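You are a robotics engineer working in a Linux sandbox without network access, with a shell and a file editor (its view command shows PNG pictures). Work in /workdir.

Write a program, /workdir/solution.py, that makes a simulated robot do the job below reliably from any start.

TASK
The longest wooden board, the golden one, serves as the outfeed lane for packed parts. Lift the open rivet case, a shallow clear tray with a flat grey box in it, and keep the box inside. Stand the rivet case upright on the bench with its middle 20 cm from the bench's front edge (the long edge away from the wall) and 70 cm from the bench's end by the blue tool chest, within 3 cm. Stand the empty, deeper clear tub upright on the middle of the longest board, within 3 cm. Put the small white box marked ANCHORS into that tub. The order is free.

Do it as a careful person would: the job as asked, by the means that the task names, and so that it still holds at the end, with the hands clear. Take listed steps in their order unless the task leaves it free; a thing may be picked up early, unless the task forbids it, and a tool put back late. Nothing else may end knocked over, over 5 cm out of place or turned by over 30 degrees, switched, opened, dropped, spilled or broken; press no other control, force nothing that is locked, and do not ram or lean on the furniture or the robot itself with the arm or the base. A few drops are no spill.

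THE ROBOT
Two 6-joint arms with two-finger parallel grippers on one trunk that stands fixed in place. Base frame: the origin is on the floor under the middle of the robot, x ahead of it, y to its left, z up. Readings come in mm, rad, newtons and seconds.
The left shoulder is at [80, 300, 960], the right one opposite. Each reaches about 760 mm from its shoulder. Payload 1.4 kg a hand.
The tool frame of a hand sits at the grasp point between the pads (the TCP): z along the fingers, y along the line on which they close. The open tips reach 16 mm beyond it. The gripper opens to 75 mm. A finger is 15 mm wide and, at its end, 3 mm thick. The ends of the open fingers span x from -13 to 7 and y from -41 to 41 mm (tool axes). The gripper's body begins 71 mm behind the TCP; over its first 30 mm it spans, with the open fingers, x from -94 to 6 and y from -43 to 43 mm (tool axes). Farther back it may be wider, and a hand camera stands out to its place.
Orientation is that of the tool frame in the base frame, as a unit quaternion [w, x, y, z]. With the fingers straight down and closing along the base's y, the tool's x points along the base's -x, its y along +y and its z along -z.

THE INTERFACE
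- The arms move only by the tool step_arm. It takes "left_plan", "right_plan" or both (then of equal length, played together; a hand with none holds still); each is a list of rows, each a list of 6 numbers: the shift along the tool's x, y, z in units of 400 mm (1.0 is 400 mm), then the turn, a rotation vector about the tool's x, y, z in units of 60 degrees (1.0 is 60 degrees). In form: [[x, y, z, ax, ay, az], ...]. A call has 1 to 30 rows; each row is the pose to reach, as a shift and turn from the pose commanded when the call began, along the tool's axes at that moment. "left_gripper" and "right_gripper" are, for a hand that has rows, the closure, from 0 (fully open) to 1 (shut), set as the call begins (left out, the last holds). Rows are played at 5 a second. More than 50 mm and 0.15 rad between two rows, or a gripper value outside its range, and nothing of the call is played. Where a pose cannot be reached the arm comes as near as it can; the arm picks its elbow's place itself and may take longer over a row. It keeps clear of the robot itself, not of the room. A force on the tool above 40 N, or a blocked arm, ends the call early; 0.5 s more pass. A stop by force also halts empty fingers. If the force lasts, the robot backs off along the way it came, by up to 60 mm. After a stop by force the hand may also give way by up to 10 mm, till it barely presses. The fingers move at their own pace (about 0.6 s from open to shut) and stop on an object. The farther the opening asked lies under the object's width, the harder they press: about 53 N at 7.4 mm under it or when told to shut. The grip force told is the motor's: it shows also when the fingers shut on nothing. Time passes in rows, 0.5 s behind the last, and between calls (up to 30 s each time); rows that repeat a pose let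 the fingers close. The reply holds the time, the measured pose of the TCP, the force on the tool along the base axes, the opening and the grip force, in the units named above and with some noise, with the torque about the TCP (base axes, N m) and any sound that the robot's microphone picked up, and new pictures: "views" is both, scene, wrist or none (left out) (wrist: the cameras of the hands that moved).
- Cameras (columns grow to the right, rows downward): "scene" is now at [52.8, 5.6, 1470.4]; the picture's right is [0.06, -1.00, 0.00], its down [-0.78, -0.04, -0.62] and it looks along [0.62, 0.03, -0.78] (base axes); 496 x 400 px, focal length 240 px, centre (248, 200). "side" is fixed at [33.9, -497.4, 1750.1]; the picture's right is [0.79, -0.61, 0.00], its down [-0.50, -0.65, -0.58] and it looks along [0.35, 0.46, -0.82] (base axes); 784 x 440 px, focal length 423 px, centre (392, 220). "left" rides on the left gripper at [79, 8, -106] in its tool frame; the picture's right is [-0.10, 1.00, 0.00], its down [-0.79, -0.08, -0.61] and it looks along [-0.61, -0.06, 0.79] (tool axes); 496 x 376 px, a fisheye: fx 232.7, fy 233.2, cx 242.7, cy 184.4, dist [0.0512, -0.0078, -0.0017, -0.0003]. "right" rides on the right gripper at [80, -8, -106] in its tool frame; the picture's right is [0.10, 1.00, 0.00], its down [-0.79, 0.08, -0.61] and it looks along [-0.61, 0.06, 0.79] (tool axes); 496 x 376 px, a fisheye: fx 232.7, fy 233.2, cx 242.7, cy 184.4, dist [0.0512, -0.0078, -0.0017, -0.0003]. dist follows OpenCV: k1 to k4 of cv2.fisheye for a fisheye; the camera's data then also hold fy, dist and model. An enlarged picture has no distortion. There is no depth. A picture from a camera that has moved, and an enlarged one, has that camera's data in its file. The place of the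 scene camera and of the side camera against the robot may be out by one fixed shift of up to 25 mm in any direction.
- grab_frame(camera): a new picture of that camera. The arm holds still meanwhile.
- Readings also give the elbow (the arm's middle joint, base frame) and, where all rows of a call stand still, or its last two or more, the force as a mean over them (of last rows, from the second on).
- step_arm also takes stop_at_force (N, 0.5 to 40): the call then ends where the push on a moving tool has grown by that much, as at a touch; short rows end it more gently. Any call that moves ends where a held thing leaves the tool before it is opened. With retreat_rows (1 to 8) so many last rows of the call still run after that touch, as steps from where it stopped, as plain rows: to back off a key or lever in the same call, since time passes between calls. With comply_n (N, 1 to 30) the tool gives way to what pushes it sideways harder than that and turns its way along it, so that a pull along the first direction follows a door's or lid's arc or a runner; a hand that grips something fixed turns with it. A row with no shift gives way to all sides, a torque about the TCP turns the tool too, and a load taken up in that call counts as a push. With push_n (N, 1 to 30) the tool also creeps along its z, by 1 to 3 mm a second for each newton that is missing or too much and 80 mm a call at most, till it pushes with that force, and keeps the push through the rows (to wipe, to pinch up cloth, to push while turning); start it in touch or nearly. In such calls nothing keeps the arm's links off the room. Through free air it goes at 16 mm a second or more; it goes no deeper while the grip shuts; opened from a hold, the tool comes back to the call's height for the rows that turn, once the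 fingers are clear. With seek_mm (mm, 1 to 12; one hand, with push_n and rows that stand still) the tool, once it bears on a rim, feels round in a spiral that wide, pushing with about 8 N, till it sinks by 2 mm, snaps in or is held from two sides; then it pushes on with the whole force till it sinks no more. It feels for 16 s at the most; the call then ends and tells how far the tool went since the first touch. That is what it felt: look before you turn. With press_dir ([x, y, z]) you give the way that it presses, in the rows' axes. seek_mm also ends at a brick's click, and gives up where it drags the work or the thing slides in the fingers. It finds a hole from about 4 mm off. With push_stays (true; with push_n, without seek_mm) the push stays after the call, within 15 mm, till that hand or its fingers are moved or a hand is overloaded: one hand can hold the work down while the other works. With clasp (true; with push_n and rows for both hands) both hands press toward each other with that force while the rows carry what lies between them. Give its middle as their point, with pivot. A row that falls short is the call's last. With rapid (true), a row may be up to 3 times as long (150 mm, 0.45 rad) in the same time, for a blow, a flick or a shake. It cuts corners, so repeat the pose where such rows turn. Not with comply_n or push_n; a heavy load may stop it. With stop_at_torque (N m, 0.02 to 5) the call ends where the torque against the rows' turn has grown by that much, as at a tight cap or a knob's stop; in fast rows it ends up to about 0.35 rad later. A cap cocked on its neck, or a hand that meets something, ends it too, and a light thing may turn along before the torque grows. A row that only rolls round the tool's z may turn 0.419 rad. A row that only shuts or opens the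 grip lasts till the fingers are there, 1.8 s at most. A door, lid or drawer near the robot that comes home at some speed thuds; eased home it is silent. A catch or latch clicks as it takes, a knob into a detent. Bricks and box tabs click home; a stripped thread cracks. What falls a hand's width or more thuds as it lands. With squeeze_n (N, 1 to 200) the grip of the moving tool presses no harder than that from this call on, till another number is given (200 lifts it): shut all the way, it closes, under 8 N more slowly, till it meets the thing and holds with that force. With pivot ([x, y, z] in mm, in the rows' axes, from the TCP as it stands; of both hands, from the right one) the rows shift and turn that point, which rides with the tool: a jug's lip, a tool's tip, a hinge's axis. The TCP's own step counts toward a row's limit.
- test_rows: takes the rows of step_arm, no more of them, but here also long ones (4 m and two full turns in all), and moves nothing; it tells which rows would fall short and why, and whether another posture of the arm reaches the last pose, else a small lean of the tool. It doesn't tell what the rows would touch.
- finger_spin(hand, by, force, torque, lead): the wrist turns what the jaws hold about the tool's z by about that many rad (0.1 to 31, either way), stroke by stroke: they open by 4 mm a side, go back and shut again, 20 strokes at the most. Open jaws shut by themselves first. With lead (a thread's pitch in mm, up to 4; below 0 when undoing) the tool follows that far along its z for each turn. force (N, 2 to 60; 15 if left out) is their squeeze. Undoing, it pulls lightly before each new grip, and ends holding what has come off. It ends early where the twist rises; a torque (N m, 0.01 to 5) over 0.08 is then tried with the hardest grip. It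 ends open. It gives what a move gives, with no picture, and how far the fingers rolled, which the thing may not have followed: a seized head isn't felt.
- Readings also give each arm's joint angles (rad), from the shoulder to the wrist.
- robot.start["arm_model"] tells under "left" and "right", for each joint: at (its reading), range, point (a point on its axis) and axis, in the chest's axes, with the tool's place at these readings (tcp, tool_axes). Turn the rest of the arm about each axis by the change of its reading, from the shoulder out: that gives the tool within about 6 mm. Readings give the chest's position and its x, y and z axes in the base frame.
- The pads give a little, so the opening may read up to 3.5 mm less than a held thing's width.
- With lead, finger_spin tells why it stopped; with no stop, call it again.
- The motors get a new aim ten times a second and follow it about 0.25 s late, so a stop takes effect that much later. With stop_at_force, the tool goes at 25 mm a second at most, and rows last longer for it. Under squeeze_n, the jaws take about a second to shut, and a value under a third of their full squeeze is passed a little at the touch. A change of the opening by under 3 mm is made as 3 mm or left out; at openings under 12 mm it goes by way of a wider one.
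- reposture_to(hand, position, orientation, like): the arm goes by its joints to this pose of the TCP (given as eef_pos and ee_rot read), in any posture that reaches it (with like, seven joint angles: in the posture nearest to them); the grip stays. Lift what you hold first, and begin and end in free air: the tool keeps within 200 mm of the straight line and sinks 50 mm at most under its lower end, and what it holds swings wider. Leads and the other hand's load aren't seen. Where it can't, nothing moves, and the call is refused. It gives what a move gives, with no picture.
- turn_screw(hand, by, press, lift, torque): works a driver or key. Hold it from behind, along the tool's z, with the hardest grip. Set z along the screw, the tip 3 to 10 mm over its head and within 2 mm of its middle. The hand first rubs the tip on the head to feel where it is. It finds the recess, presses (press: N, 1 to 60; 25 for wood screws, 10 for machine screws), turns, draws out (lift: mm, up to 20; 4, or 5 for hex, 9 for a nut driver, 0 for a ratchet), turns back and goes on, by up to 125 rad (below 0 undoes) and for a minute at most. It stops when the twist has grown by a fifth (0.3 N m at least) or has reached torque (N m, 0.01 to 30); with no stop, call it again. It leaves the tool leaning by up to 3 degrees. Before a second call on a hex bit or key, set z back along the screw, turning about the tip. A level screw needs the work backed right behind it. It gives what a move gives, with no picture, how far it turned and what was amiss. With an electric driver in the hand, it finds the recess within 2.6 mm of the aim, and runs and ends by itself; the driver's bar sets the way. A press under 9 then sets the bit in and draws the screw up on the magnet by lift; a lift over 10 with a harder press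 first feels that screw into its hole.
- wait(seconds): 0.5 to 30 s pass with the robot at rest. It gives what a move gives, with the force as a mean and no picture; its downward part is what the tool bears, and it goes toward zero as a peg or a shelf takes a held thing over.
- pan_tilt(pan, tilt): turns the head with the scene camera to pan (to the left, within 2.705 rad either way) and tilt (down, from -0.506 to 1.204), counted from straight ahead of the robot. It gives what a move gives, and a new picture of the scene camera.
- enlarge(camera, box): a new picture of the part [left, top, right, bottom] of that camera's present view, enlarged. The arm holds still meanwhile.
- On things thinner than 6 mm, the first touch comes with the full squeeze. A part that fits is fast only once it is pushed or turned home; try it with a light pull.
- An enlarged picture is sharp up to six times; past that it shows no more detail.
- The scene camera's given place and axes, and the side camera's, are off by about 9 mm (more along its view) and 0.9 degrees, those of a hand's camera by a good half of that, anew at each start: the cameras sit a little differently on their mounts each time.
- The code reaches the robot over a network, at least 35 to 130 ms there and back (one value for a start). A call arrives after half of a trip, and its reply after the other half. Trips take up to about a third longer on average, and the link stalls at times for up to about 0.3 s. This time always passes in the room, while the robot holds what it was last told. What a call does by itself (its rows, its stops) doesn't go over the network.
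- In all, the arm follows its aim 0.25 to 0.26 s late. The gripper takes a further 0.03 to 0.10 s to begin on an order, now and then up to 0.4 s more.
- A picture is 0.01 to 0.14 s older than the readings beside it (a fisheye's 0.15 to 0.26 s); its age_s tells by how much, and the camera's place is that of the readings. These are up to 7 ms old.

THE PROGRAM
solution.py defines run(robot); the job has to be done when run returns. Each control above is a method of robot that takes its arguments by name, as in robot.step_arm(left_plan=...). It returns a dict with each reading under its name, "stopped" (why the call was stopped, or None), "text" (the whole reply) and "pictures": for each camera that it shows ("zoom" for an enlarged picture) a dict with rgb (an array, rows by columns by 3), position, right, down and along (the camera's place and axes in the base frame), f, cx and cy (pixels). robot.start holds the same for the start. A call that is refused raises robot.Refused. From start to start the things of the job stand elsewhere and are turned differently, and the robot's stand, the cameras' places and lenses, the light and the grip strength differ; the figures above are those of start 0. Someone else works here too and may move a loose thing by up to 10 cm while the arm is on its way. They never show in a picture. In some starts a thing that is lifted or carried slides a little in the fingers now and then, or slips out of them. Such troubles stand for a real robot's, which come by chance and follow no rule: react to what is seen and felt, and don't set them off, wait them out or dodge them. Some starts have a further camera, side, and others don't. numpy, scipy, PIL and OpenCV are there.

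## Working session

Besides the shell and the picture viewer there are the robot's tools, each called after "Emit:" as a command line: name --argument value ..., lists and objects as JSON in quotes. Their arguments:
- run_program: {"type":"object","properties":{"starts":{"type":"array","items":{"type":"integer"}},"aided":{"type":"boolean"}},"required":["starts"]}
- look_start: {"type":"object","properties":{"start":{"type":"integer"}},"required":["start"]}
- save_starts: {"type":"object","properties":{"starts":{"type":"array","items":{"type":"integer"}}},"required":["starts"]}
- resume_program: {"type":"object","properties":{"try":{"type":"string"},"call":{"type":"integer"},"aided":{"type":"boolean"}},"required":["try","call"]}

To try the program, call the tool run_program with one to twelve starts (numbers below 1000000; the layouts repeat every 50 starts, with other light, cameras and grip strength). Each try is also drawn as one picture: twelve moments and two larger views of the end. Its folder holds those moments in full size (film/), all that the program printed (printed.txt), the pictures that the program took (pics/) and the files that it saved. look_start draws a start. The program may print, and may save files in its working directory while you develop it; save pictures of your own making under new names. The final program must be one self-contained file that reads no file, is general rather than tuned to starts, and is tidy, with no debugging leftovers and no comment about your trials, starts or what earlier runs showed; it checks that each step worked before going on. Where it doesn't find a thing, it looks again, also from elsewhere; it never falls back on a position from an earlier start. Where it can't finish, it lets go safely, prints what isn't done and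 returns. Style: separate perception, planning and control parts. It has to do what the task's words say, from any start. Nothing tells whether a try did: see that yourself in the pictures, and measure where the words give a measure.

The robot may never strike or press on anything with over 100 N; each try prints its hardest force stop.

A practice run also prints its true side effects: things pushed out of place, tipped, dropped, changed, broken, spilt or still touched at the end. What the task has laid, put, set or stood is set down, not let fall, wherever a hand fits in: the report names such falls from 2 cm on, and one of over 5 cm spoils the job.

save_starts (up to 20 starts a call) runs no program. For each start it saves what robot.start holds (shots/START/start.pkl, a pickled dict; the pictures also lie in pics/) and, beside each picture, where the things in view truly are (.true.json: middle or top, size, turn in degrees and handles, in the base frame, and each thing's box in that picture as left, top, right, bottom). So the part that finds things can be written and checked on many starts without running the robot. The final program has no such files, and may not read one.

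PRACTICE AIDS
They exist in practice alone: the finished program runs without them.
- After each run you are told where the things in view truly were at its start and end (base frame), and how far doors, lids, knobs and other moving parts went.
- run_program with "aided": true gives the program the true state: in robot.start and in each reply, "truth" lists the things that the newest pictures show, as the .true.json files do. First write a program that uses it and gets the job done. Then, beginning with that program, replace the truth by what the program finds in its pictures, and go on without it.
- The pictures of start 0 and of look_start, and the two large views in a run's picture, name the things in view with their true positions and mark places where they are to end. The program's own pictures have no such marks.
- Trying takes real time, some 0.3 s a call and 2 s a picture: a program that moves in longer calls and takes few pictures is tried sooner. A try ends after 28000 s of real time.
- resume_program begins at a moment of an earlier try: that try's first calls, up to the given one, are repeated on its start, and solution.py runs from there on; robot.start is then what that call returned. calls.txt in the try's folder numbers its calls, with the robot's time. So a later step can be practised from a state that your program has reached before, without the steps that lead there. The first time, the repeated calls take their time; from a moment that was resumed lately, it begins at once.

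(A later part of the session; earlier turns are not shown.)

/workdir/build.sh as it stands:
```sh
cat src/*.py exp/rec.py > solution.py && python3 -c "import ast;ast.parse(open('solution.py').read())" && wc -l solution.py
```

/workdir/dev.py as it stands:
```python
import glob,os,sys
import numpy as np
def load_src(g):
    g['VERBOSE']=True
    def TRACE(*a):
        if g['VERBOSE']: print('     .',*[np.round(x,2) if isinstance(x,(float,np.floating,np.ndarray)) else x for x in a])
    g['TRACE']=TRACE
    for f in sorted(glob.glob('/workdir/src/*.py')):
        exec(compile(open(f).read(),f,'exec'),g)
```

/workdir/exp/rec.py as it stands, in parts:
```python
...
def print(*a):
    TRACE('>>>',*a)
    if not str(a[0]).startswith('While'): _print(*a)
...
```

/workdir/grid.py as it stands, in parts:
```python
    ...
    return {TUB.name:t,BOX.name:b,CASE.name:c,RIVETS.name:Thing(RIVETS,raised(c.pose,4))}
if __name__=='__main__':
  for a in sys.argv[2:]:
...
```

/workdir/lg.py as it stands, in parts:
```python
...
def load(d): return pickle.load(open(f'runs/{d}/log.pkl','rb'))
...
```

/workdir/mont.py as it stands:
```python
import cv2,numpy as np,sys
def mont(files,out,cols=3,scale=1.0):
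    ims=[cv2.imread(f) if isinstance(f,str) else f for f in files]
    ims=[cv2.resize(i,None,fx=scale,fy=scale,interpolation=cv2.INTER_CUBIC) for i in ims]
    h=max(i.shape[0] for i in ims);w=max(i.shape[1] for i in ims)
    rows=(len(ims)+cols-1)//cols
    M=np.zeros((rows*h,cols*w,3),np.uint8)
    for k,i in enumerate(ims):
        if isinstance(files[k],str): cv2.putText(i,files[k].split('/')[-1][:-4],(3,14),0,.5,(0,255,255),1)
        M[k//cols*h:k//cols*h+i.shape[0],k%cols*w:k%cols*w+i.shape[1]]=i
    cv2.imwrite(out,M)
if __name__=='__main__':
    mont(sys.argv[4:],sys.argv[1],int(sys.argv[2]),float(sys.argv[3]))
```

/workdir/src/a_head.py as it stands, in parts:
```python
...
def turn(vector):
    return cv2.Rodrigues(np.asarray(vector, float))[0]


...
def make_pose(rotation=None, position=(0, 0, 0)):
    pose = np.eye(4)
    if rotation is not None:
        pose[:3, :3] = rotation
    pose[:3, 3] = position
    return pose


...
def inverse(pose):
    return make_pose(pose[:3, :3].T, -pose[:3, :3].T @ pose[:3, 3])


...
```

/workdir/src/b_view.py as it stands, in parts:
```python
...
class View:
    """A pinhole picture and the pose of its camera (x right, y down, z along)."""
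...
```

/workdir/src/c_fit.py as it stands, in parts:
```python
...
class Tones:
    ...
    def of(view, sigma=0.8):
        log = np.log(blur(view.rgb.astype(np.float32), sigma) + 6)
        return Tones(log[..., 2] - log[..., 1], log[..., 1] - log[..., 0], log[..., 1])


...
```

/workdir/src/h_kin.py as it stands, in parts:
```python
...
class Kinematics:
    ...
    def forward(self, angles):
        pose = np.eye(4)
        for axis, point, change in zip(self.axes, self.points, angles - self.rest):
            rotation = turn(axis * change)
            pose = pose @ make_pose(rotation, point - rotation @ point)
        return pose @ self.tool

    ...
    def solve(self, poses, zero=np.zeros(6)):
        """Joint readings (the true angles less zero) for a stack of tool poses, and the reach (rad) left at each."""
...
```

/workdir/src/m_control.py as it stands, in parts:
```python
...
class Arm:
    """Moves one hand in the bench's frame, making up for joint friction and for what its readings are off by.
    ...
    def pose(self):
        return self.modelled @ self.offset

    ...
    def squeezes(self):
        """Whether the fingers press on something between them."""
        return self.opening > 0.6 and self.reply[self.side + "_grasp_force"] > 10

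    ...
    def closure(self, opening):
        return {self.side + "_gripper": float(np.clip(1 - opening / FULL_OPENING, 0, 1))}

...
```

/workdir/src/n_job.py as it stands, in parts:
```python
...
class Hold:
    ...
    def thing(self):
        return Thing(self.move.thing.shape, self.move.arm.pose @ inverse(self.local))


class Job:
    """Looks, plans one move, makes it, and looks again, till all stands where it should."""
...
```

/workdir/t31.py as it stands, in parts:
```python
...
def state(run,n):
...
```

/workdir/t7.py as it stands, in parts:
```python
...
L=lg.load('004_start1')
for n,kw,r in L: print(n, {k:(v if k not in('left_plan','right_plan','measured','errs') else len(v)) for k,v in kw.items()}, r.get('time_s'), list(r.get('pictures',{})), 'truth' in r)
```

Emit:
run_program --starts '[20,21,22,23,24,25,26,27,28,29]'

```text
start 20: the program ran to its end; ended at 283 s after 166 calls; force stops 0; side effects: none; picture: runs/015_start20/film.png
truly, at the start (base frame, mm): rivet case middle [590.0, -90.0, 950.0], turned -90.0 degrees; bench wing top top [870.0, 180.0, 920.0], turned -90.0 degrees; wall anchor tub middle [441.0, -229.0, 946.0], turned -123.0 degrees; oak sign board middle [590.0, -130.0, 929.0], turned -90.0 degrees; box of anchors middle [424.0, 80.0, 940.0], turned -6.0 degrees; box of rivets middle [590.0, -90.0, 950.0], turned -90.0 degrees; sanding block middle [735.0, 305.0, 935.0], turned -18.0 degrees; sponge middle [725.0, 415.0, 936.0]
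truly, at the end (base frame, mm): rivet case middle [578.0, 115.0, 932.0], turned -50.0 degrees; bench wing top top [870.0, 180.0, 920.0], turned -90.0 degrees; wall anchor tub middle [591.0, -130.0, 964.0], turned -120.0 degrees; oak sign board middle [590.0, -130.0, 929.0], turned -90.0 degrees; box of anchors middle [589.0, -130.0, 962.0], turned 60.0 degrees
While moving the tub: the tub has been moved.
All is in place.

start 21: the program ran to its end; ended at 363 s after 218 calls; force stops 0; side effects: none; picture: runs/015_start21/film.png
truly, at the start (base frame, mm): rivet case middle [640.0, -90.0, 950.0], turned -90.0 degrees; bench wing top top [920.0, 180.0, 920.0], turned -90.0 degrees; wall anchor tub middle [483.0, -98.0, 946.0], turned 79.0 degrees; oak sign board middle [640.0, -130.0, 929.0], turned -90.0 degrees; box of anchors middle [513.0, 15.0, 940.0], turned 171.0 degrees; box of rivets middle [640.0, -90.0, 950.0], turned -90.0 degrees
truly, at the end (base frame, mm): rivet case middle [637.0, 109.0, 932.0], turned -91.0 degrees; bench wing top top [920.0, 180.0, 920.0], turned -90.0 degrees; wall anchor tub middle [643.0, -126.0, 964.0], turned 30.0 degrees; oak sign board middle [640.0, -130.0, 929.0], turned -90.0 degrees; box of anchors middle [643.0, -126.0, 962.0], turned -150.0 degrees
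All is in place.

start 22: the program ran to its end; ended at 320 s after 192 calls; force stops 0; side effects: none; picture: runs/015_start22/film.png
truly, at the start (base frame, mm): rivet case middle [590.0, -40.0, 950.0], turned -90.0 degrees; bench wing top top [870.0, 230.0, 920.0], turned -90.0 degrees; wall anchor tub middle [432.0, -109.0, 946.0], turned -61.0 degrees; oak sign board middle [590.0, -80.0, 929.0], turned -90.0 degrees; box of anchors middle [451.0, 64.0, 940.0], turned 17.0 degrees; box of rivets middle [590.0, -40.0, 950.0], turned -90.0 degrees; sanding block middle [735.0, 355.0, 935.0], turned -18.0 degrees; walnut blank middle [740.0, 195.0, 929.0], turned -84.0 degrees
truly, at the end (base frame, mm): rivet case middle [584.0, 163.0, 932.0], turned -90.0 degrees; bench wing top top [870.0, 230.0, 920.0], turned -90.0 degrees; wall anchor tub middle [595.0, -79.0, 964.0], turned -119.0 degrees; oak sign board middle [590.0, -80.0, 929.0], turned -90.0 degrees; box of anchors middle [597.0, -76.0, 962.0], turned 60.0 degrees
While moving the tub: the tub has been moved.
All is in place.

start 23: the program ran to its end; ended at 214 s after 136 calls; force stops 0; side effects: none; picture: runs/015_start23/film.png
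truly, at the start (base frame, mm): rivet case middle [540.0, 10.0, 950.0], turned -90.0 degrees; bench wing top top [820.0, 280.0, 920.0], turned -90.0 degrees; wall anchor tub middle [404.0, -94.0, 946.0], turned 67.0 degrees; oak sign board middle [540.0, -30.0, 929.0], turned -90.0 degrees; box of anchors middle [397.0, 157.0, 940.0], turned 74.0 degrees; box of rivets middle [540.0, 10.0, 950.0], turned -90.0 degrees; walnut blank middle [690.0, 245.0, 929.0], turned -84.0 degrees; sanding block middle [685.0, 405.0, 935.0], turned -18.0 degrees; sponge middle [675.0, 515.0, 936.0]
truly, at the end (base frame, mm): rivet case middle [536.0, 219.0, 932.0], turned -100.0 degrees; bench wing top top [820.0, 280.0, 920.0], turned -90.0 degrees; wall anchor tub middle [543.0, -28.0, 964.0], turned 49.0 degrees; oak sign board middle [540.0, -30.0, 929.0], turned -90.0 degrees; box of anchors middle [545.0, -27.0, 962.0], turned 48.0 degrees
While moving the box of anchors: the right arm cannot reach along its way.
All is in place.

start 24: the program ran to its end; ended at 289 s after 181 calls; force stops 0; side effects: none; picture: runs/015_start24/film.png
truly, at the start (base frame, mm): rivet case middle [640.0, 10.0, 950.0], turned -90.0 degrees; bench wing top top [920.0, 280.0, 920.0], turned -90.0 degrees; wall anchor tub middle [492.0, -81.0, 946.0], turned -143.0 degrees; oak sign board middle [640.0, -30.0, 929.0], turned -90.0 degrees; box of anchors middle [489.0, 132.0, 940.0], turned 112.0 degrees; box of rivets middle [640.0, 10.0, 950.0], turned -90.0 degrees
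truly, at the end (base frame, mm): rivet case middle [634.0, 216.0, 932.0], turned -90.0 degrees; bench wing top top [920.0, 280.0, 920.0], turned -90.0 degrees; wall anchor tub middle [643.0, -29.0, 964.0], turned -131.0 degrees; oak sign board middle [640.0, -30.0, 929.0], turned -90.0 degrees; box of anchors middle [642.0, -26.0, 962.0], turned 50.0 degrees
All is in place.

start 25: the program ran to its end; ended at 387 s after 227 calls; force stops 0; side effects: none; picture: runs/015_start25/film.png
truly, at the start (base frame, mm): rivet case middle [640.0, -140.0, 950.0], turned -90.0 degrees; bench wing top top [920.0, 130.0, 920.0], turned -90.0 degrees; wall anchor tub middle [491.0, -194.0, 946.0], turned -129.0 degrees; oak sign board middle [640.0, -180.0, 929.0], turned -90.0 degrees; box of anchors middle [494.0, -9.0, 940.0], turned 53.0 degrees; box of rivets middle [640.0, -140.0, 950.0], turned -90.0 degrees
truly, at the end (base frame, mm): rivet case middle [636.0, 64.0, 932.0], turned -100.0 degrees; bench wing top top [920.0, 130.0, 920.0], turned -90.0 degrees; wall anchor tub middle [642.0, -179.0, 964.0], turned -179.0 degrees; oak sign board middle [640.0, -180.0, 929.0], turned -90.0 degrees; box of anchors middle [645.0, -181.0, 962.0], turned 0.0 degrees
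All is in place.

start 26: the program ran to its end; ended at 259 s after 158 calls; force stops 0; side effects: none; picture: runs/015_start26/film.png
truly, at the start (base frame, mm): rivet case middle [590.0, -140.0, 950.0], turned -90.0 degrees; bench wing top top [870.0, 130.0, 920.0], turned -90.0 degrees; wall anchor tub middle [452.0, -235.0, 946.0], turned -98.0 degrees; oak sign board middle [590.0, -180.0, 929.0], turned -90.0 degrees; box of anchors middle [414.0, -27.0, 940.0], turned 5.0 degrees; box of rivets middle [590.0, -140.0, 950.0], turned -90.0 degrees; sponge middle [725.0, 365.0, 936.0]; sanding block middle [735.0, 255.0, 935.0], turned -18.0 degrees; rubber stamp middle [700.0, 475.0, 959.0], turned -78.0 degrees; pine blank middle [750.0, -270.0, 929.0], turned -87.0 degrees
truly, at the end (base frame, mm): rivet case middle [583.0, 64.0, 932.0], turned -40.0 degrees; bench wing top top [870.0, 130.0, 920.0], turned -90.0 degrees; wall anchor tub middle [592.0, -179.0, 964.0], turned -150.0 degrees; oak sign board middle [590.0, -180.0, 929.0], turned -90.0 degrees; box of anchors middle [592.0, -179.0, 962.0], turned 29.0 degrees
While moving the tub: the tub has been moved.
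All is in place.

start 27: the program ran to its end; ended at 226 s after 146 calls; force stops 0; side effects: none; picture: runs/015_start27/film.png
truly, at the start (base frame, mm): rivet case middle [540.0, -90.0, 950.0], turned -90.0 degrees; bench wing top top [820.0, 180.0, 920.0], turned -90.0 degrees; wall anchor tub middle [411.0, -229.0, 946.0], turned 2.0 degrees; oak sign board middle [540.0, -130.0, 929.0], turned -90.0 degrees; box of anchors middle [418.0, 60.0, 940.0], turned -96.0 degrees; sanding block middle [685.0, 305.0, 935.0], turned -18.0 degrees; sponge middle [675.0, 415.0, 936.0]; rubber stamp middle [650.0, 525.0, 959.0], turned -78.0 degrees; walnut blank middle [690.0, 145.0, 929.0], turned -84.0 degrees
truly, at the end (base frame, mm): rivet case middle [534.0, 109.0, 932.0], turned -40.0 degrees; bench wing top top [820.0, 180.0, 920.0], turned -90.0 degrees; wall anchor tub middle [538.0, -128.0, 964.0], turned -1.0 degrees; oak sign board middle [540.0, -130.0, 929.0], turned -90.0 degrees; box of anchors middle [538.0, -129.0, 962.0], turned 179.0 degrees
All is in place.

start 28: the program ran to its end; ended at 327 s after 207 calls; force stops 0; side effects: none; picture: runs/015_start28/film.png
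truly, at the start (base frame, mm): rivet case middle [590.0, -140.0, 950.0], turned -90.0 degrees; bench wing top top [870.0, 130.0, 920.0], turned -90.0 degrees; wall anchor tub middle [432.0, -180.0, 946.0], turned 136.0 degrees; oak sign board middle [590.0, -180.0, 929.0], turned -90.0 degrees; box of anchors middle [424.0, 33.0, 940.0], turned 144.0 degrees; box of rivets middle [590.0, -140.0, 950.0], turned -90.0 degrees; sponge middle [725.0, 365.0, 936.0]; sanding block middle [735.0, 255.0, 935.0], turned -18.0 degrees; rubber stamp middle [700.0, 475.0, 959.0], turned -78.0 degrees; pine blank middle [750.0, -270.0, 929.0], turned -87.0 degrees
truly, at the end (base frame, mm): rivet case middle [577.0, 63.0, 932.0], turned -50.0 degrees; bench wing top top [870.0, 130.0, 920.0], turned -90.0 degrees; wall anchor tub middle [591.0, -180.0, 964.0], turned 130.0 degrees; oak sign board middle [590.0, -180.0, 929.0], turned -90.0 degrees; box of anchors middle [587.0, -181.0, 962.0], turned 129.0 degrees
While moving the tub: the tub has been moved.
All is in place.

start 29: the program ran to its end; ended at 274 s after 157 calls; force stops 0; side effects: none; picture: runs/015_start29/film.png
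truly, at the start (base frame, mm): rivet case middle [590.0, -140.0, 950.0], turned -90.0 degrees; bench wing top top [870.0, 130.0, 920.0], turned -90.0 degrees; wall anchor tub middle [455.0, -265.0, 946.0], turned 168.0 degrees; oak sign board middle [590.0, -180.0, 929.0], turned -90.0 degrees; box of anchors middle [424.0, 16.0, 940.0], turned -125.0 degrees; box of rivets middle [590.0, -140.0, 950.0], turned -90.0 degrees; sponge middle [725.0, 365.0, 936.0]; sanding block middle [735.0, 255.0, 935.0], turned -18.0 degrees; rubber stamp middle [700.0, 475.0, 959.0], turned -78.0 degrees
truly, at the end (base frame, mm): rivet case middle [585.0, 61.0, 932.0], turned -51.0 degrees; bench wing top top [870.0, 130.0, 920.0], turned -90.0 degrees; wall anchor tub middle [592.0, -180.0, 964.0], turned 171.0 degrees; oak sign board middle [590.0, -180.0, 929.0], turned -90.0 degrees; box of anchors middle [592.0, -181.0, 962.0], turned 171.0 degrees
While moving the tub: the tub has been moved.
All is in place.
```

```bash
cd /workdir; ls runs/015_start23 runs/015_start23/film; ls runs/015_start23/pics | tail -14; tail -32 runs/015_start23/calls.txt | cut -c1-220
```

```text
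runs/015_start23:
calls.txt
film
film.png
pics
printed.txt
solution.py

runs/015_start23/film:
00_0s.png
01_17s.png
02_34s.png
03_60s.png
04_77s.png
05_91s.png
06_120s.png
07_132s.png
08_156s.png
09_177s.png
10_197s.png
11_214s.png
146_scene.json
146_scene.png
147_zoom.json
147_zoom.png
148_zoom.json
148_zoom.png
149_zoom.json
149_zoom.png
150_zoom.json
150_zoom.png
151_zoom.json
151_zoom.png
152_zoom.json
152_zoom.png
105 176.2 s step_arm
106 177.3 s pan_tilt
107 177.4 s enlarge
108 178.8 s step_arm
109 181.0 s step_arm
110 182.8 s step_arm
111 182.8 s enlarge
112 184.8 s step_arm
113 186.3 s step_arm
114 186.4 s enlarge
115 188.0 s pan_tilt
116 190.4 s step_arm
117 190.5 s enlarge
118 192.2 s pan_tilt
119 195.0 s step_arm
120 195.0 s enlarge
121 196.8 s pan_tilt
122 199.0 s step_arm
123 199.1 s enlarge
124 200.7 s pan_tilt
125 200.8 s enlarge
126 202.8 s step_arm
127 204.6 s step_arm
128 211.1 s step_arm
129 212.7 s step_arm
130 213.8 s pan_tilt
131 213.8 s enlarge
132 213.9 s enlarge
133 214.0 s enlarge
134 214.0 s enlarge
135 214.1 s enlarge
136 214.2 s enlarge
```

View /workdir/runs/015_start23/film.png

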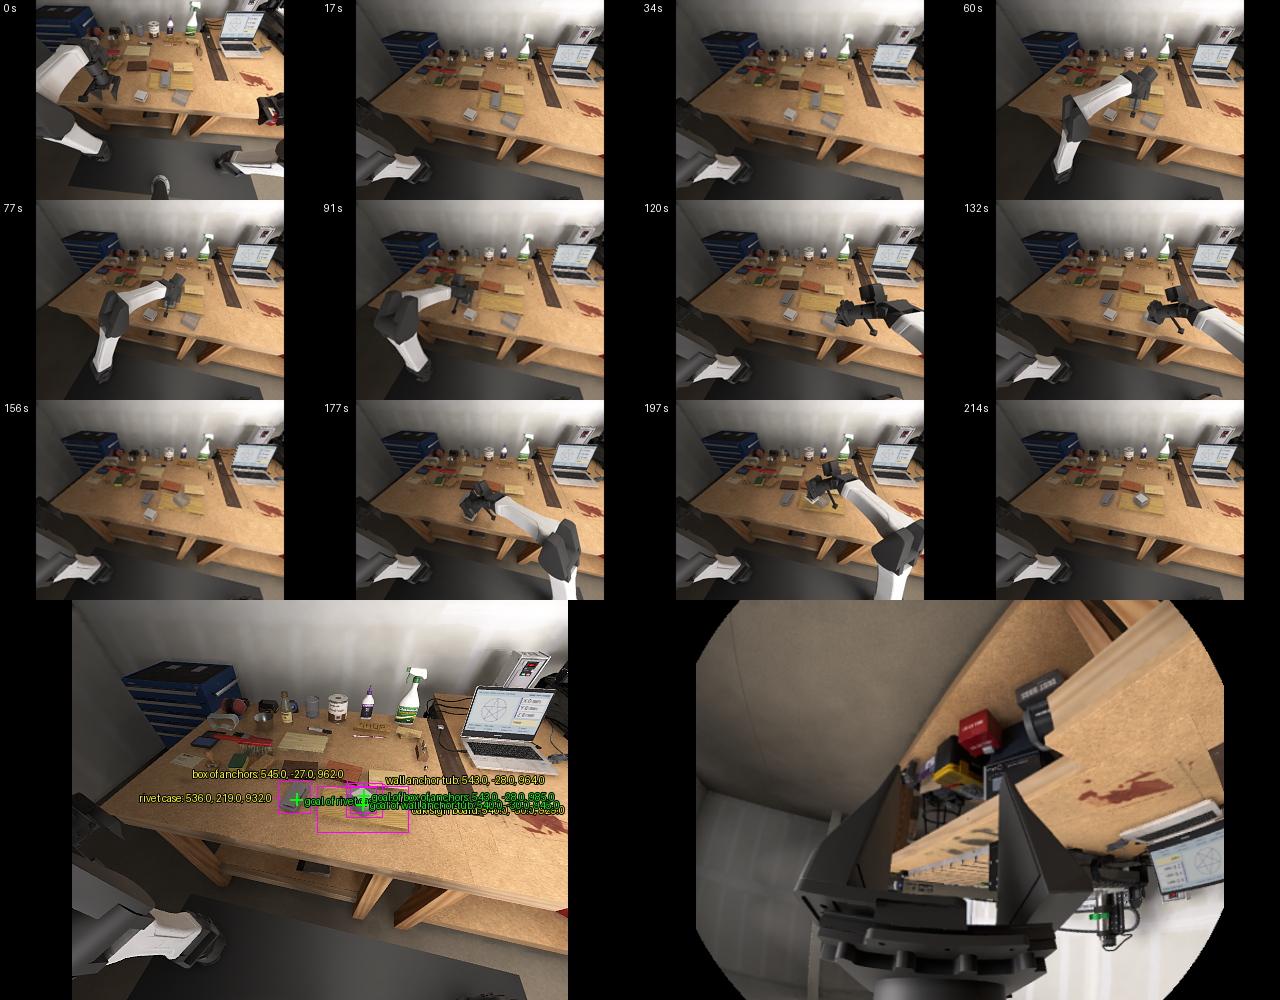

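```bash
cd /workdir && cp solution.py old/final_v1.py && bash build.sh
```

```text
1913 solution.py
```

Emit:
run_program --starts '[23]' --aided true

```text
start 23: the program ran to its end; ended at 241 s after 149 calls; force stops 0; side effects: none; picture: runs/016_start23/film.png
truly, at the start (base frame, mm): rivet case middle [540.0, 10.0, 950.0], turned -90.0 degrees; bench wing top top [820.0, 280.0, 920.0], turned -90.0 degrees; wall anchor tub middle [404.0, -94.0, 946.0], turned 67.0 degrees; oak sign board middle [540.0, -30.0, 929.0], turned -90.0 degrees; box of anchors middle [397.0, 157.0, 940.0], turned 74.0 degrees; box of rivets middle [540.0, 10.0, 950.0], turned -90.0 degrees; walnut blank middle [690.0, 245.0, 929.0], turned -84.0 degrees; sanding block middle [685.0, 405.0, 935.0], turned -18.0 degrees; sponge middle [675.0, 515.0, 936.0]
truly, at the end (base frame, mm): rivet case middle [535.0, 217.0, 932.0], turned -100.0 degrees; bench wing top top [820.0, 280.0, 920.0], turned -90.0 degrees; wall anchor tub middle [542.0, -30.0, 964.0], turned 50.0 degrees; oak sign board middle [540.0, -30.0, 929.0], turned -90.0 degrees; box of anchors middle [542.0, -30.0, 962.0], turned 49.0 degrees
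All is in place.
```

```bash
cd /workdir && tail -42 runs/016_start23/trace.txt | cut -c1-150; cat > solution.py <<'EOF'
def run(robot):
    s=robot.start
    print(s['time_s'],s['right_eef_pos'],s['right_grip_width'],s['right_joint angles'],s['stopped'])
    r=robot.grab_frame(camera='right')
    print([(t['name'],t.get('centre'),t.get('tilt'),t.get('yaw')) for t in r['truth'] if 'anchor' in t['name']])
    print(robot.start.get('arm_model',{}).get('right',{}).get('range'))
EOF
```

```text
 112   look [ 0.83 -0.79 -0.67 -0.31  0.05 -0.04]
 112   sight 1.0 0.93 [-0.05  0.17  0.    0.    0.    0.16]
 112   settled [-1.57 -1.5  -3.03]
 114   lower 0 [-0.67 -0.59 -0.88]
 115   grip 55.4 [-0.72 -0.81 -1.3 ]
 116   locate 0 47
 116   look [-0.47  0.61  0.28  0.08 -0.05 -0.03]
 116   outline [0.98 0.57] [0.98 0.55] [0.29 0.85]
 116   in hand [-0.88 -2.15 -0.41  0.06  0.78 -0.13]
 122   locate 0 36
 122   look [-1.93  1.36 -1.24 -0.17  0.12  0.34]
 122   print 0.99 0.0 0
 122   in hand [-0.  0.  0. -0.  0. -0.]
 125   locate 0 81
 125   look [ 0.06 -0.38  0.49  0.11 -0.   -0.12]
 125   print 0.99 0.0 0
 125   in hand [0. 0. 0. 0. 0. 0.]
 128   locate 0 86
 128   look [ 0.23 -0.57  0.75  0.08  0.01  0.02]
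 128   print 0.99 0.0 0
 128   in hand [0. 0. 0. 0. 0. 0.]
 131   locate 0 29
 131   look [-0.12  0.59 -1.52  0.12  0.07  0.08]
 131   print 0.98 0.0 0
 131   in hand [0. 0. 0. 0. 0. 0.]
 133   locate 0 28
 133   look [ 0.11  0.32 -1.44  0.32  0.07  0.01]
 133   sight 0.98 0.69 [-1.15  0.94  0.    0.    0.    0.07]
 134   settled [ 0.25  0.62 -3.86]
 135   lower 3 [-1.36  0.51 -0.21]
 136   released 59.4 16.15
 149   board 0.86 [ 0.03 -0.06  0.    0.    0.   -0.  ]
 149   thing rivet case 25 1.0 0.23 0.0
 149   thing tub 52 0.98 0.59 0.0
 149   rim 0.36 True
 149   rim 0.32 True
 149   rim 0.25 True
 149   content box of anchors 0.28 0.74
 149   lid 0.82 [-1.13 -0.84  0.    0.    0.   -0.01]
 149   content box of rivets 0.33 0.24
 149   lid 0.77 [-2.33 -1.01  0.    0.    0.    0.  ]
 149   >>> All is in place.
```

Emit:
resume_program --try "015_start23" --call 126 --aided true

```text
start 23: the program ran to its end; ended at 203 s after 1 calls; force stops 0; side effects: none; picture: runs/017_start23/film.png
truly, at the start (base frame, mm): rivet case middle [540.0, 10.0, 950.0], turned -90.0 degrees; bench wing top top [820.0, 280.0, 920.0], turned -90.0 degrees; wall anchor tub middle [404.0, -94.0, 946.0], turned 67.0 degrees; oak sign board middle [540.0, -30.0, 929.0], turned -90.0 degrees; box of anchors middle [397.0, 157.0, 940.0], turned 74.0 degrees; box of rivets middle [540.0, 10.0, 950.0], turned -90.0 degrees; walnut blank middle [690.0, 245.0, 929.0], turned -84.0 degrees; sanding block middle [685.0, 405.0, 935.0], turned -18.0 degrees; sponge middle [675.0, 515.0, 936.0]
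truly, at the end (base frame, mm): rivet case middle [536.0, 219.0, 932.0], turned -100.0 degrees; bench wing top top [820.0, 280.0, 920.0], turned -90.0 degrees; wall anchor tub middle [543.0, -28.0, 964.0], turned 49.0 degrees; oak sign board middle [540.0, -30.0, 929.0], turned -90.0 degrees; box of anchors middle [545.0, -27.0, 962.0], turned 48.0 degrees; pine blank middle [700.0, -120.0, 929.0], turned -87.0 degrees; cherry blank middle [712.0, 65.0, 929.0], turned -99.0 degrees; box of rivets middle [535.0, 218.0, 932.0], turned -100.0 degrees; walnut blank middle [690.0, 245.0, 929.0], turned -84.0 degrees; spare collet middle [810.0, -280.0, 929.0], turned -90.0 degrees; straight router bit middle [890.0, -275.0, 955.0], turned -90.0 degrees
202.8 [550.6, -31.1, 1054.7] 59.0 [0.419, 0.689, 0.0, 0.764, 0.913, 1.227, -0.236] None
[('wall anchor tub', [543.0, -28.0, 964.0], 0, 49.0), ('box of anchors', [545.0, -27.0, 962.0], 0, 48.0)]
[[-2.58309, 3.01942], [-1.53589, 2.05949], [0.0, 0.0], [0.03491, 3.05433], [-1.53589, 1.53589], [0.03491, 3.10669], [-2.05949, 2.05949]]
```

```bash
cd /workdir && ls runs/015_start23/pics/*.png | sed 's/.*\///' | tail -28 | tr '\n' ' '; echo; for n in 139 141 143 145; do cat runs/015_start23/pics/${n}_*.json | tr -d ' \n' | cut -c1-400; echo; done; cat rp.py
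```

```text
108_scene.png 109_zoom.png 110_zoom.png 111_zoom.png 112_zoom.png 113_zoom.png 114_zoom.png 118_scene.png 119_zoom.png 121_scene.png 122_zoom.png 126_zoom.png 129_zoom.png 130_scene.png 132_zoom.png 133_scene.png 135_zoom.png 136_scene.png 138_zoom.png 139_scene.png 140_zoom.png 146_scene.png 147_zoom.png 148_zoom.png 149_zoom.png 150_zoom.png 151_zoom.png 152_zoom.png 
{"position":[55.2,20.7,1475.6],"right":[0.2005,-0.9797,0.0],"down":[-0.7351,-0.1504,-0.661],"along":[0.6476,0.1325,-0.7504],"f":200.6,"cx":248.0,"cy":200.0,"age_s":0.02}




"""replay helper: yields state at each note"""
import dev,lg,sys,time
from mont import mont
dev.load_src(globals())
np.set_printoptions(precision=2,suppress=True,linewidth=250,sign=' ')
SH={s.name:s for s in (CASE,TUB,BOX,RIVETS)}
def shape_of(name,h):
    return SH[name] if SH[name].height==h else [s for s in BOX_ON_A_SIDE if s.height==h][0]
class S: pass
def walk(run):
    L=lg.load(run);st=S();st.n=0;st.truth={};st.tiles=[];st.things={};st.bench=None
    for e in L[0:]:
        st.e=e;st.tag=e[0]
        if not e[0].startswith('note'):
            st.n+=e[0]!='start'
            for t in e[2].get('truth') or []: st.truth[t['name']]=t
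            if e[0]=='enlarge':
                st.pic=e[2]['pictures']['zoom']
                if e[1]['camera']=='scene': st.tiles.append(st.pic)
            if e[0]=='pan_tilt': st.scene=e[2]['pictures']['scene'];st.tiles=[]
        elif e[0]=='note:survey':
            k=e[1];st.things={n:Thing(shape_of(n,h),p) for n,(h,p) in k['things'].items()}
            st.bench=Bench(k['front'],None,None,Thing(BOARD,k['board']));st.hmount=k.get('mount',np.eye(4))
        elif e[0]=='note:look':
            k=st.lk=e[1]
            st.view=replace(without_hand(replace(View.of(st.pic),pose=k['mount']),k['opening']),pose=k['pose'])
            st.held=k['held'] and Thing(st.things[k['held'][0]].shape,k['held'][1])
            st.all=list((Planner.after(st.things,st.held.shape.name,st.held.pose) if st.held else st.things).values())
        yield st
def headview(st,pic=None):
    v=View.of(pic or st.scene);return replace(v,pose=v.pose@st.hmount)
def scanview(st): return stitch([headview(st,p) for p in st.tiles])
def bgr(v): return np.ascontiguousarray(v.rgb[...,::-1]).copy()
def gray(f): return cv2.cvtColor(np.clip(f*255,0,255).astype(np.uint8),cv2.COLOR_GRAY2BGR)
def draw(im,v,t,c=(0,0,255)):
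    cv2.polylines(im,[cv2.convexHull(np.rint(v.project(t.vertices)).astype(np.int32))],True,c,1);return imcat: 'runs/015_start23/pics/141_*.json': No such file or directory
cat: 'runs/015_start23/pics/143_*.json': No such file or directory
cat: 'runs/015_start23/pics/145_*.json': No such file or directory
```

```bash
cd /workdir && python3 - <<'EOF'
import cv2,numpy as np,json
P='runs/015_start23/pics/'
ims=[cv2.imread(P+f'{n}_zoom.png') for n in (126,132,135,138,140)]
print([i.shape for i in ims])
for n in (122,126,129,132,135,138,140): print(n,json.load(open(P+f'{n}_zoom.json')))
ims=[cv2.resize(i,None,fx=0.8,fy=0.8) for i in ims[1:]]
cv2.imwrite('view/pm.png',np.vstack([np.hstack(ims[:2]),np.hstack(ims[2:])]))
EOF
```

```text
[(496, 496, 3), (496, 496, 3), (496, 496, 3), (496, 496, 3), (496, 496, 3)]
122 {'position': [370.1, 19.5, 991.6], 'right': [-0.9747, 0.2234, -0.0052], 'down': [0.0036, 0.0387, 0.9993], 'along': [0.2235, 0.974, -0.0385], 'f': 199.3, 'cx': 247.1, 'cy': 345.2, 'age_s': 0.204}
126 {'position': [368.8, 22.8, 964.3], 'right': [-0.9753, 0.2208, -0.0046], 'down': [0.0025, 0.0317, 0.9995], 'along': [0.2209, 0.9748, -0.0315], 'f': 199.3, 'cx': 247.1, 'cy': 345.2, 'age_s': 0.22}
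129 {'position': [367.5, 24.0, 978.9], 'right': [-0.9736, 0.228, 0.0088], 'down': [0.0162, 0.0299, 0.9995], 'along': [0.2276, 0.9733, -0.0329], 'f': 199.3, 'cx': 247.1, 'cy': 345.2, 'age_s': 0.213}
132 {'position': [394.9, -24.2, 1004.6], 'right': [-0.9342, 0.3566, 0.0106], 'down': [0.034, 0.0596, 0.9976], 'along': [0.3551, 0.9324, -0.0677], 'f': 199.3, 'cx': 247.1, 'cy': 345.2, 'age_s': 0.203}
135 {'position': [429.3, -83.1, 1056.5], 'right': [-0.864, 0.5034, 0.0047], 'down': [0.0271, 0.0372, 0.999], 'along': [0.5027, 0.8633, -0.0458], 'f': 199.3, 'cx': 247.1, 'cy': 345.2, 'age_s': 0.206}
138 {'position': [465.2, -134.8, 1066.0], 'right': [-0.7781, 0.6282, 0.0032], 'down': [0.0569, 0.0655, 0.9962], 'along': [0.6256, 0.7753, -0.0867], 'f': 199.3, 'cx': 247.1, 'cy': 345.2, 'age_s': 0.225}
140 {'position': [465.3, -134.8, 1066.0], 'right': [-0.778, 0.6283, 0.0031], 'down': [0.0568, 0.0654, 0.9962], 'along': [0.6257, 0.7752, -0.0866], 'f': 199.3, 'cx': 247.1, 'cy': 345.2, 'age_s': 0.205}
```

View /workdir/view/pm.png

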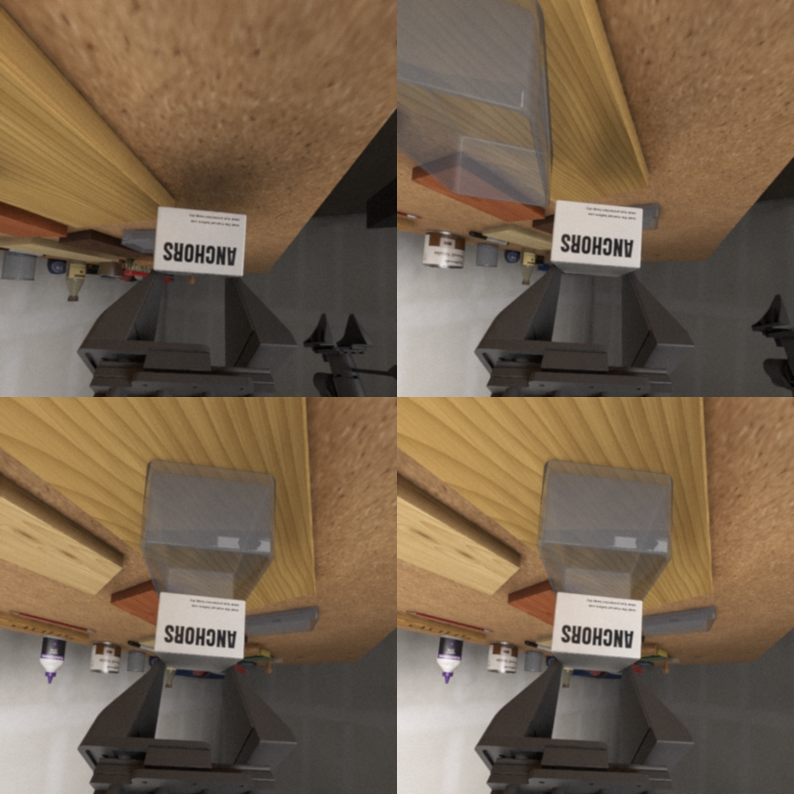

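```bash
cd /workdir && cat > fake.py <<'EOF'
"""replay the pictures of an unaided run through the current sources"""
import dev,sys,glob,json,pickle,os
dev.load_src(globals())
np.set_printoptions(precision=2,suppress=True,linewidth=200)
def NOTE(*a,**k): pass
def SAY(m): print('>>>',m.thing.shape.name,m.arm.side,round(m.cost,1))
class Done(BaseException): pass
class Fake:
    class Refused(Exception): pass
    def __init__(s,run,ref):
        log=pickle.load(open(f'runs/{ref}/log.pkl','rb'));s.start=log[0][2];s.state={k:v for k,v in s.start.items() if k not in('pictures','truth')}
        s.mounts={};last=s.start
        for tag,kw,r in log:
            if tag=='step_arm': last=r
            if tag=='enlarge' and kw['camera']!='scene':
                s.mounts[kw['camera'],tuple(kw['box'])]=inverse(s.pose_of(last,kw['camera']))@View.of(r['pictures']['zoom']).pose
        s.files=[f for f in sorted(glob.glob(f'runs/{run}/pics/*.png')) if not os.path.basename(f).startswith('000')];s.k=0
        s.cmd={side:s.pose_of(s.start,side) for side in('left','right')};s.width=None
    @staticmethod
    def pose_of(r,side):
        w,x,y,z=r[side+'_ee_rot'];return make_pose(Rotation.from_quat([x,y,z,w]).as_matrix(),r[side+'_eef_pos'])
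    def put(s,side,p):
        x,y,z,w=Rotation.from_matrix(p[:3,:3]).as_quat();s.state[side+'_ee_rot']=[w,x,y,z];s.state[side+'_eef_pos']=list(p[:3,3])
    def load(s,k):
        f=s.files[k];p=json.load(open(f[:-4]+'.json'));p['rgb']=cv2.imread(f)[...,::-1];return p
    def pic(s,kind):
        if s.k>=len(s.files) or kind not in s.files[s.k]: print('DIVERGED at',s.files[s.k:s.k+1]);raise Done()
        s.k+=1;s.name=os.path.basename(s.files[s.k-1]);return s.load(s.k-1)
    def pan_tilt(s,**k): return {'pictures':{'scene':s.pic('scene')}}
    def enlarge(s,camera,box):
        p=s.pic('zoom')
        if camera!='scene':
            if VERBOSE: print(s.name)
            s.put(camera,View.of(p).pose@inverse(s.mounts[camera,tuple(box)]));[a for a in s.job.arms if a.side==camera][0].reply=dict(s.state)
        return {'pictures':{'zoom':p}}
    def step_arm(s,**k):
        side='left' if 'left_plan' in k else 'right';row=np.array(k[side+'_plan'][-1])
        s.cmd[side]=s.cmd[side]@make_pose(turn(row[3:]*np.radians(60)),row[:3]*400);s.put(side,s.cmd[side])
        arm=[a for a in s.job.arms if a.side==side][0]
        s.put(side,arm.kinematics.forward(arm.kinematics.solve([s.cmd[side]])[0][0]-arm.sag))
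        g=k.get(side+'_gripper')
        if g is not None:
            s.state[side+'_grip_width']=75*(1-g);s.state[side+'_grasp_force']=0
            if g==1:
                s.state[side+'_grip_width']=s.width-0.6;s.state[side+'_grasp_force']=50
                s.put(side,View.of(s.load(s.k)).pose@inverse(s.mounts[side,tuple(Job.WIDE)]))
        return dict(s.state,stopped=None,text='')
def replay(run,ref,quiet_until=0):
    r=Fake(run,ref);job=r.job=Job(r)
    mk=job.make
    def make(m): r.width=m.grasp.width;mk(m)
    job.make=make
    ld=r.pic
    def pic(kind):
        global VERBOSE
        p=ld(kind);VERBOSE=int(r.name[:3])>=quiet_until;return p
    r.pic=pic
    try: job.run()
    except Done: pass
    return job,r
if __name__=='__main__': replay(sys.argv[1],sys.argv[2],int(sys.argv[3]))
EOF
OMP_NUM_THREADS=1 timeout 550 python3 fake.py 015_start23 016_start23 118 2>&1 | tail -70
```

```text
>>> rivet case left 1.1
>>> tub right 2.3
>>> box of anchors right 1.7
119_zoom.png
     . locate 0 51
     . look [-2.61  0.6  -1.22 -0.15 -0.07  0.18]
     . sight 1.0 1.0 [-0.15  0.11  0.    0.    0.    0.13]
122_zoom.png
     . locate 0 41
     . look [ 1.36 -1.35 -0.65 -0.14  0.03 -0.1 ]
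     . sight 0.99 0.93 [0.04 0.24 0.   0.   0.   0.21]
     . settled [-2.62 -1.94 -1.8 ]
     . lower 3 [ 0.38  3.47 -5.07]
     . grip 55.4 [-0.    0.14  0.8 ]
126_zoom.png
     . locate 0 46
     . look [ 0.27  0.2   0.12  0.06  0.01 -0.08]
     . outline [0.98 0.58] [0.98 0.58] [0.29 0.87]
     . in hand [-0.52 -1.54  0.11  0.07  0.17 -0.37]
129_zoom.png
     . locate 0 41
     . look [-0.41 -0.26 -0.76 -0.2  -0.04  0.05]
     . print 0.99 0.0 0
     . in hand [ 0.11  0.38  0.66 -0.01 -1.14  0.  ]
132_zoom.png
     . locate 0 79
     . look [-1.91  2.11 -0.04  0.22  0.09  0.35]
     . print 0.99 0.0 0
     . in hand [-0.17 -0.38 -0.65  0.01  1.14 -0.  ]
135_zoom.png
     . locate 0 92
     . look [ 0.57 -0.74  0.66  0.05  0.02 -0.09]
     . print 0.94 0.1 0
     . in hand [ 1.04  1.64 -3.68 -0.02 -2.28  0.01]
138_zoom.png
     . locate 0 34
     . look [-0.4   0.52 -1.68  0.18  0.06  0.03]
     . print 0.94 0.1 0
     . in hand [ 1.1   1.25 -1.98 -0.03 -3.42  0.01]
140_zoom.png
     . locate 0 37
     . look [-0.18  0.02  0.01  0.02 -0.05 -0.01]
     . sight 0.99 0.66 [-0.42  1.26  0.    0.    0.    0.21]
While moving the box of anchors: the right arm cannot reach along its way.
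     . board 0.84 [-0.07 -0.02  0.    0.    0.    0.  ]
     . thing tub 52 0.99 0.59 0.0
     . thing rivet case 25 0.98 0.23 0.0
     . rim 0.36 True
     . rim 0.32 True
     . rim 0.25 True
     . content box of anchors 0.28 0.75
     . lid 0.88 [ 1.18  0.68  0.    0.    0.   -0.02]
     . content box of rivets 0.33 0.24
     . lid 0.78 [-2.08 -1.09  0.    0.    0.    0.01]
```

```bash
cd /workdir && cat > t37.py <<'EOF'
import fake
from fake import *
_f=Arm.follow
def follow(self,poses,free=True):
    path,room=self.solve(poses)
    if room.min()<-0.03:
        import traceback;print([f.name for f in traceback.extract_stack()][-5:])
        print('now',self.angles,'\n',self.pose,'\nlast',poses[-1],len(poses));print(np.c_[path,room][[0,-1]]);print(self.kinematics.limits.T, self.zero)
    _f(self,poses,free)
Arm.follow=follow
replay('015_start23','016_start23',140)
EOF
OMP_NUM_THREADS=1 timeout 550 python3 t37.py 2>&1 | head -70
```

```text
>>> rivet case left 1.1
>>> tub right 2.3
>>> box of anchors right 1.7
140_zoom.png
     . locate 0 37
     . look [-0.18  0.02  0.01  0.02 -0.05 -0.01]
     . sight 0.99 0.66 [-0.42  1.26  0.    0.    0.    0.21]
['make', 'put_into', 'settle', 'glide', 'follow']
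now [ 0.42  0.69  0.76  0.92  1.23 -0.23] 
 [[  -0.45   -0.74    0.5   540.85]
 [  -0.49    0.67    0.56  -26.88]
 [  -0.75    0.01   -0.66 1054.65]
 [   0.      0.      0.      1.  ]] 
last [[  -0.47   -0.75    0.47  541.39]
 [  -0.52    0.67    0.53  -24.21]
 [  -0.71    0.01   -0.7  1060.38]
 [   0.      0.      0.      1.  ]] 2
[[ 0.43  0.76  0.6   1.03  1.24 -0.24  0.03]
 [ 0.43  0.93  0.25  1.24  1.25 -0.25 -0.12]]
[[-2.58 -1.54  0.03 -1.54  0.03 -2.06]
 [ 3.02  2.06  3.05  1.54  3.11  2.06]] [-0.01  0.01 -0.01 -0.02  0.01 -0.04]
While moving the box of anchors: the right arm cannot reach along its way.
['make', 'make', 'put_back', 'glide', 'follow']
now [ 0.42  0.69  0.76  0.92  1.23 -0.23] 
 [[  -0.45   -0.74    0.5   540.85]
 [  -0.49    0.67    0.56  -26.88]
 [  -0.75    0.01   -0.66 1054.65]
 [   0.      0.      0.      1.  ]] 
last [[ -0.21  -0.96   0.2  396.45]
 [ -0.67   0.29   0.68 160.46]
 [ -0.71   0.01  -0.7  978.38]
 [  0.     0.     0.     1.  ]] 29
[[ 0.43  0.93  0.25  1.24  1.25 -0.25 -0.12]
 [ 0.85  0.71  0.99  0.72  1.23 -0.27  0.18]]
[[-2.58 -1.54  0.03 -1.54  0.03 -2.06]
 [ 3.02  2.06  3.05  1.54  3.11  2.06]] [-0.01  0.01 -0.01 -0.02  0.01 -0.04]
['make', 'let_go', 'lift', 'glide', 'follow']
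now [ 0.42  0.7   0.75  0.92  1.23 -0.23] 
 [[  -0.46   -0.73    0.5   543.25]
 [  -0.48    0.68    0.55  -28.37]
 [  -0.75    0.01   -0.67 1052.41]
 [   0.      0.      0.      1.  ]] 
last [[  -0.46   -0.73    0.5   543.25]
 [  -0.48    0.68    0.55  -28.37]
 [  -0.75    0.01   -0.67 1081.41]
 [   0.      0.      0.      1.  ]] 5
[[ 0.42  0.72  0.7   0.96  1.23 -0.23  0.06]
 [ 0.42  0.9   0.25  1.23  1.23 -0.23 -0.12]]
[[-2.58 -1.54  0.03 -1.54  0.03 -2.06]
 [ 3.02  2.06  3.05  1.54  3.11  2.06]] [-0.01  0.01 -0.01 -0.02  0.01 -0.04]
     . board 0.84 [-0.07 -0.02  0.    0.    0.    0.  ]
     . thing tub 52 0.99 0.59 0.0
     . thing rivet case 25 0.98 0.23 0.0
     . rim 0.36 True
     . rim 0.32 True
     . rim 0.25 True
     . content box of anchors 0.28 0.75
     . lid 0.88 [ 1.18  0.68  0.    0.    0.   -0.02]
     . content box of rivets 0.33 0.24
     . lid 0.78 [-2.08 -1.09  0.    0.    0.    0.01]
```

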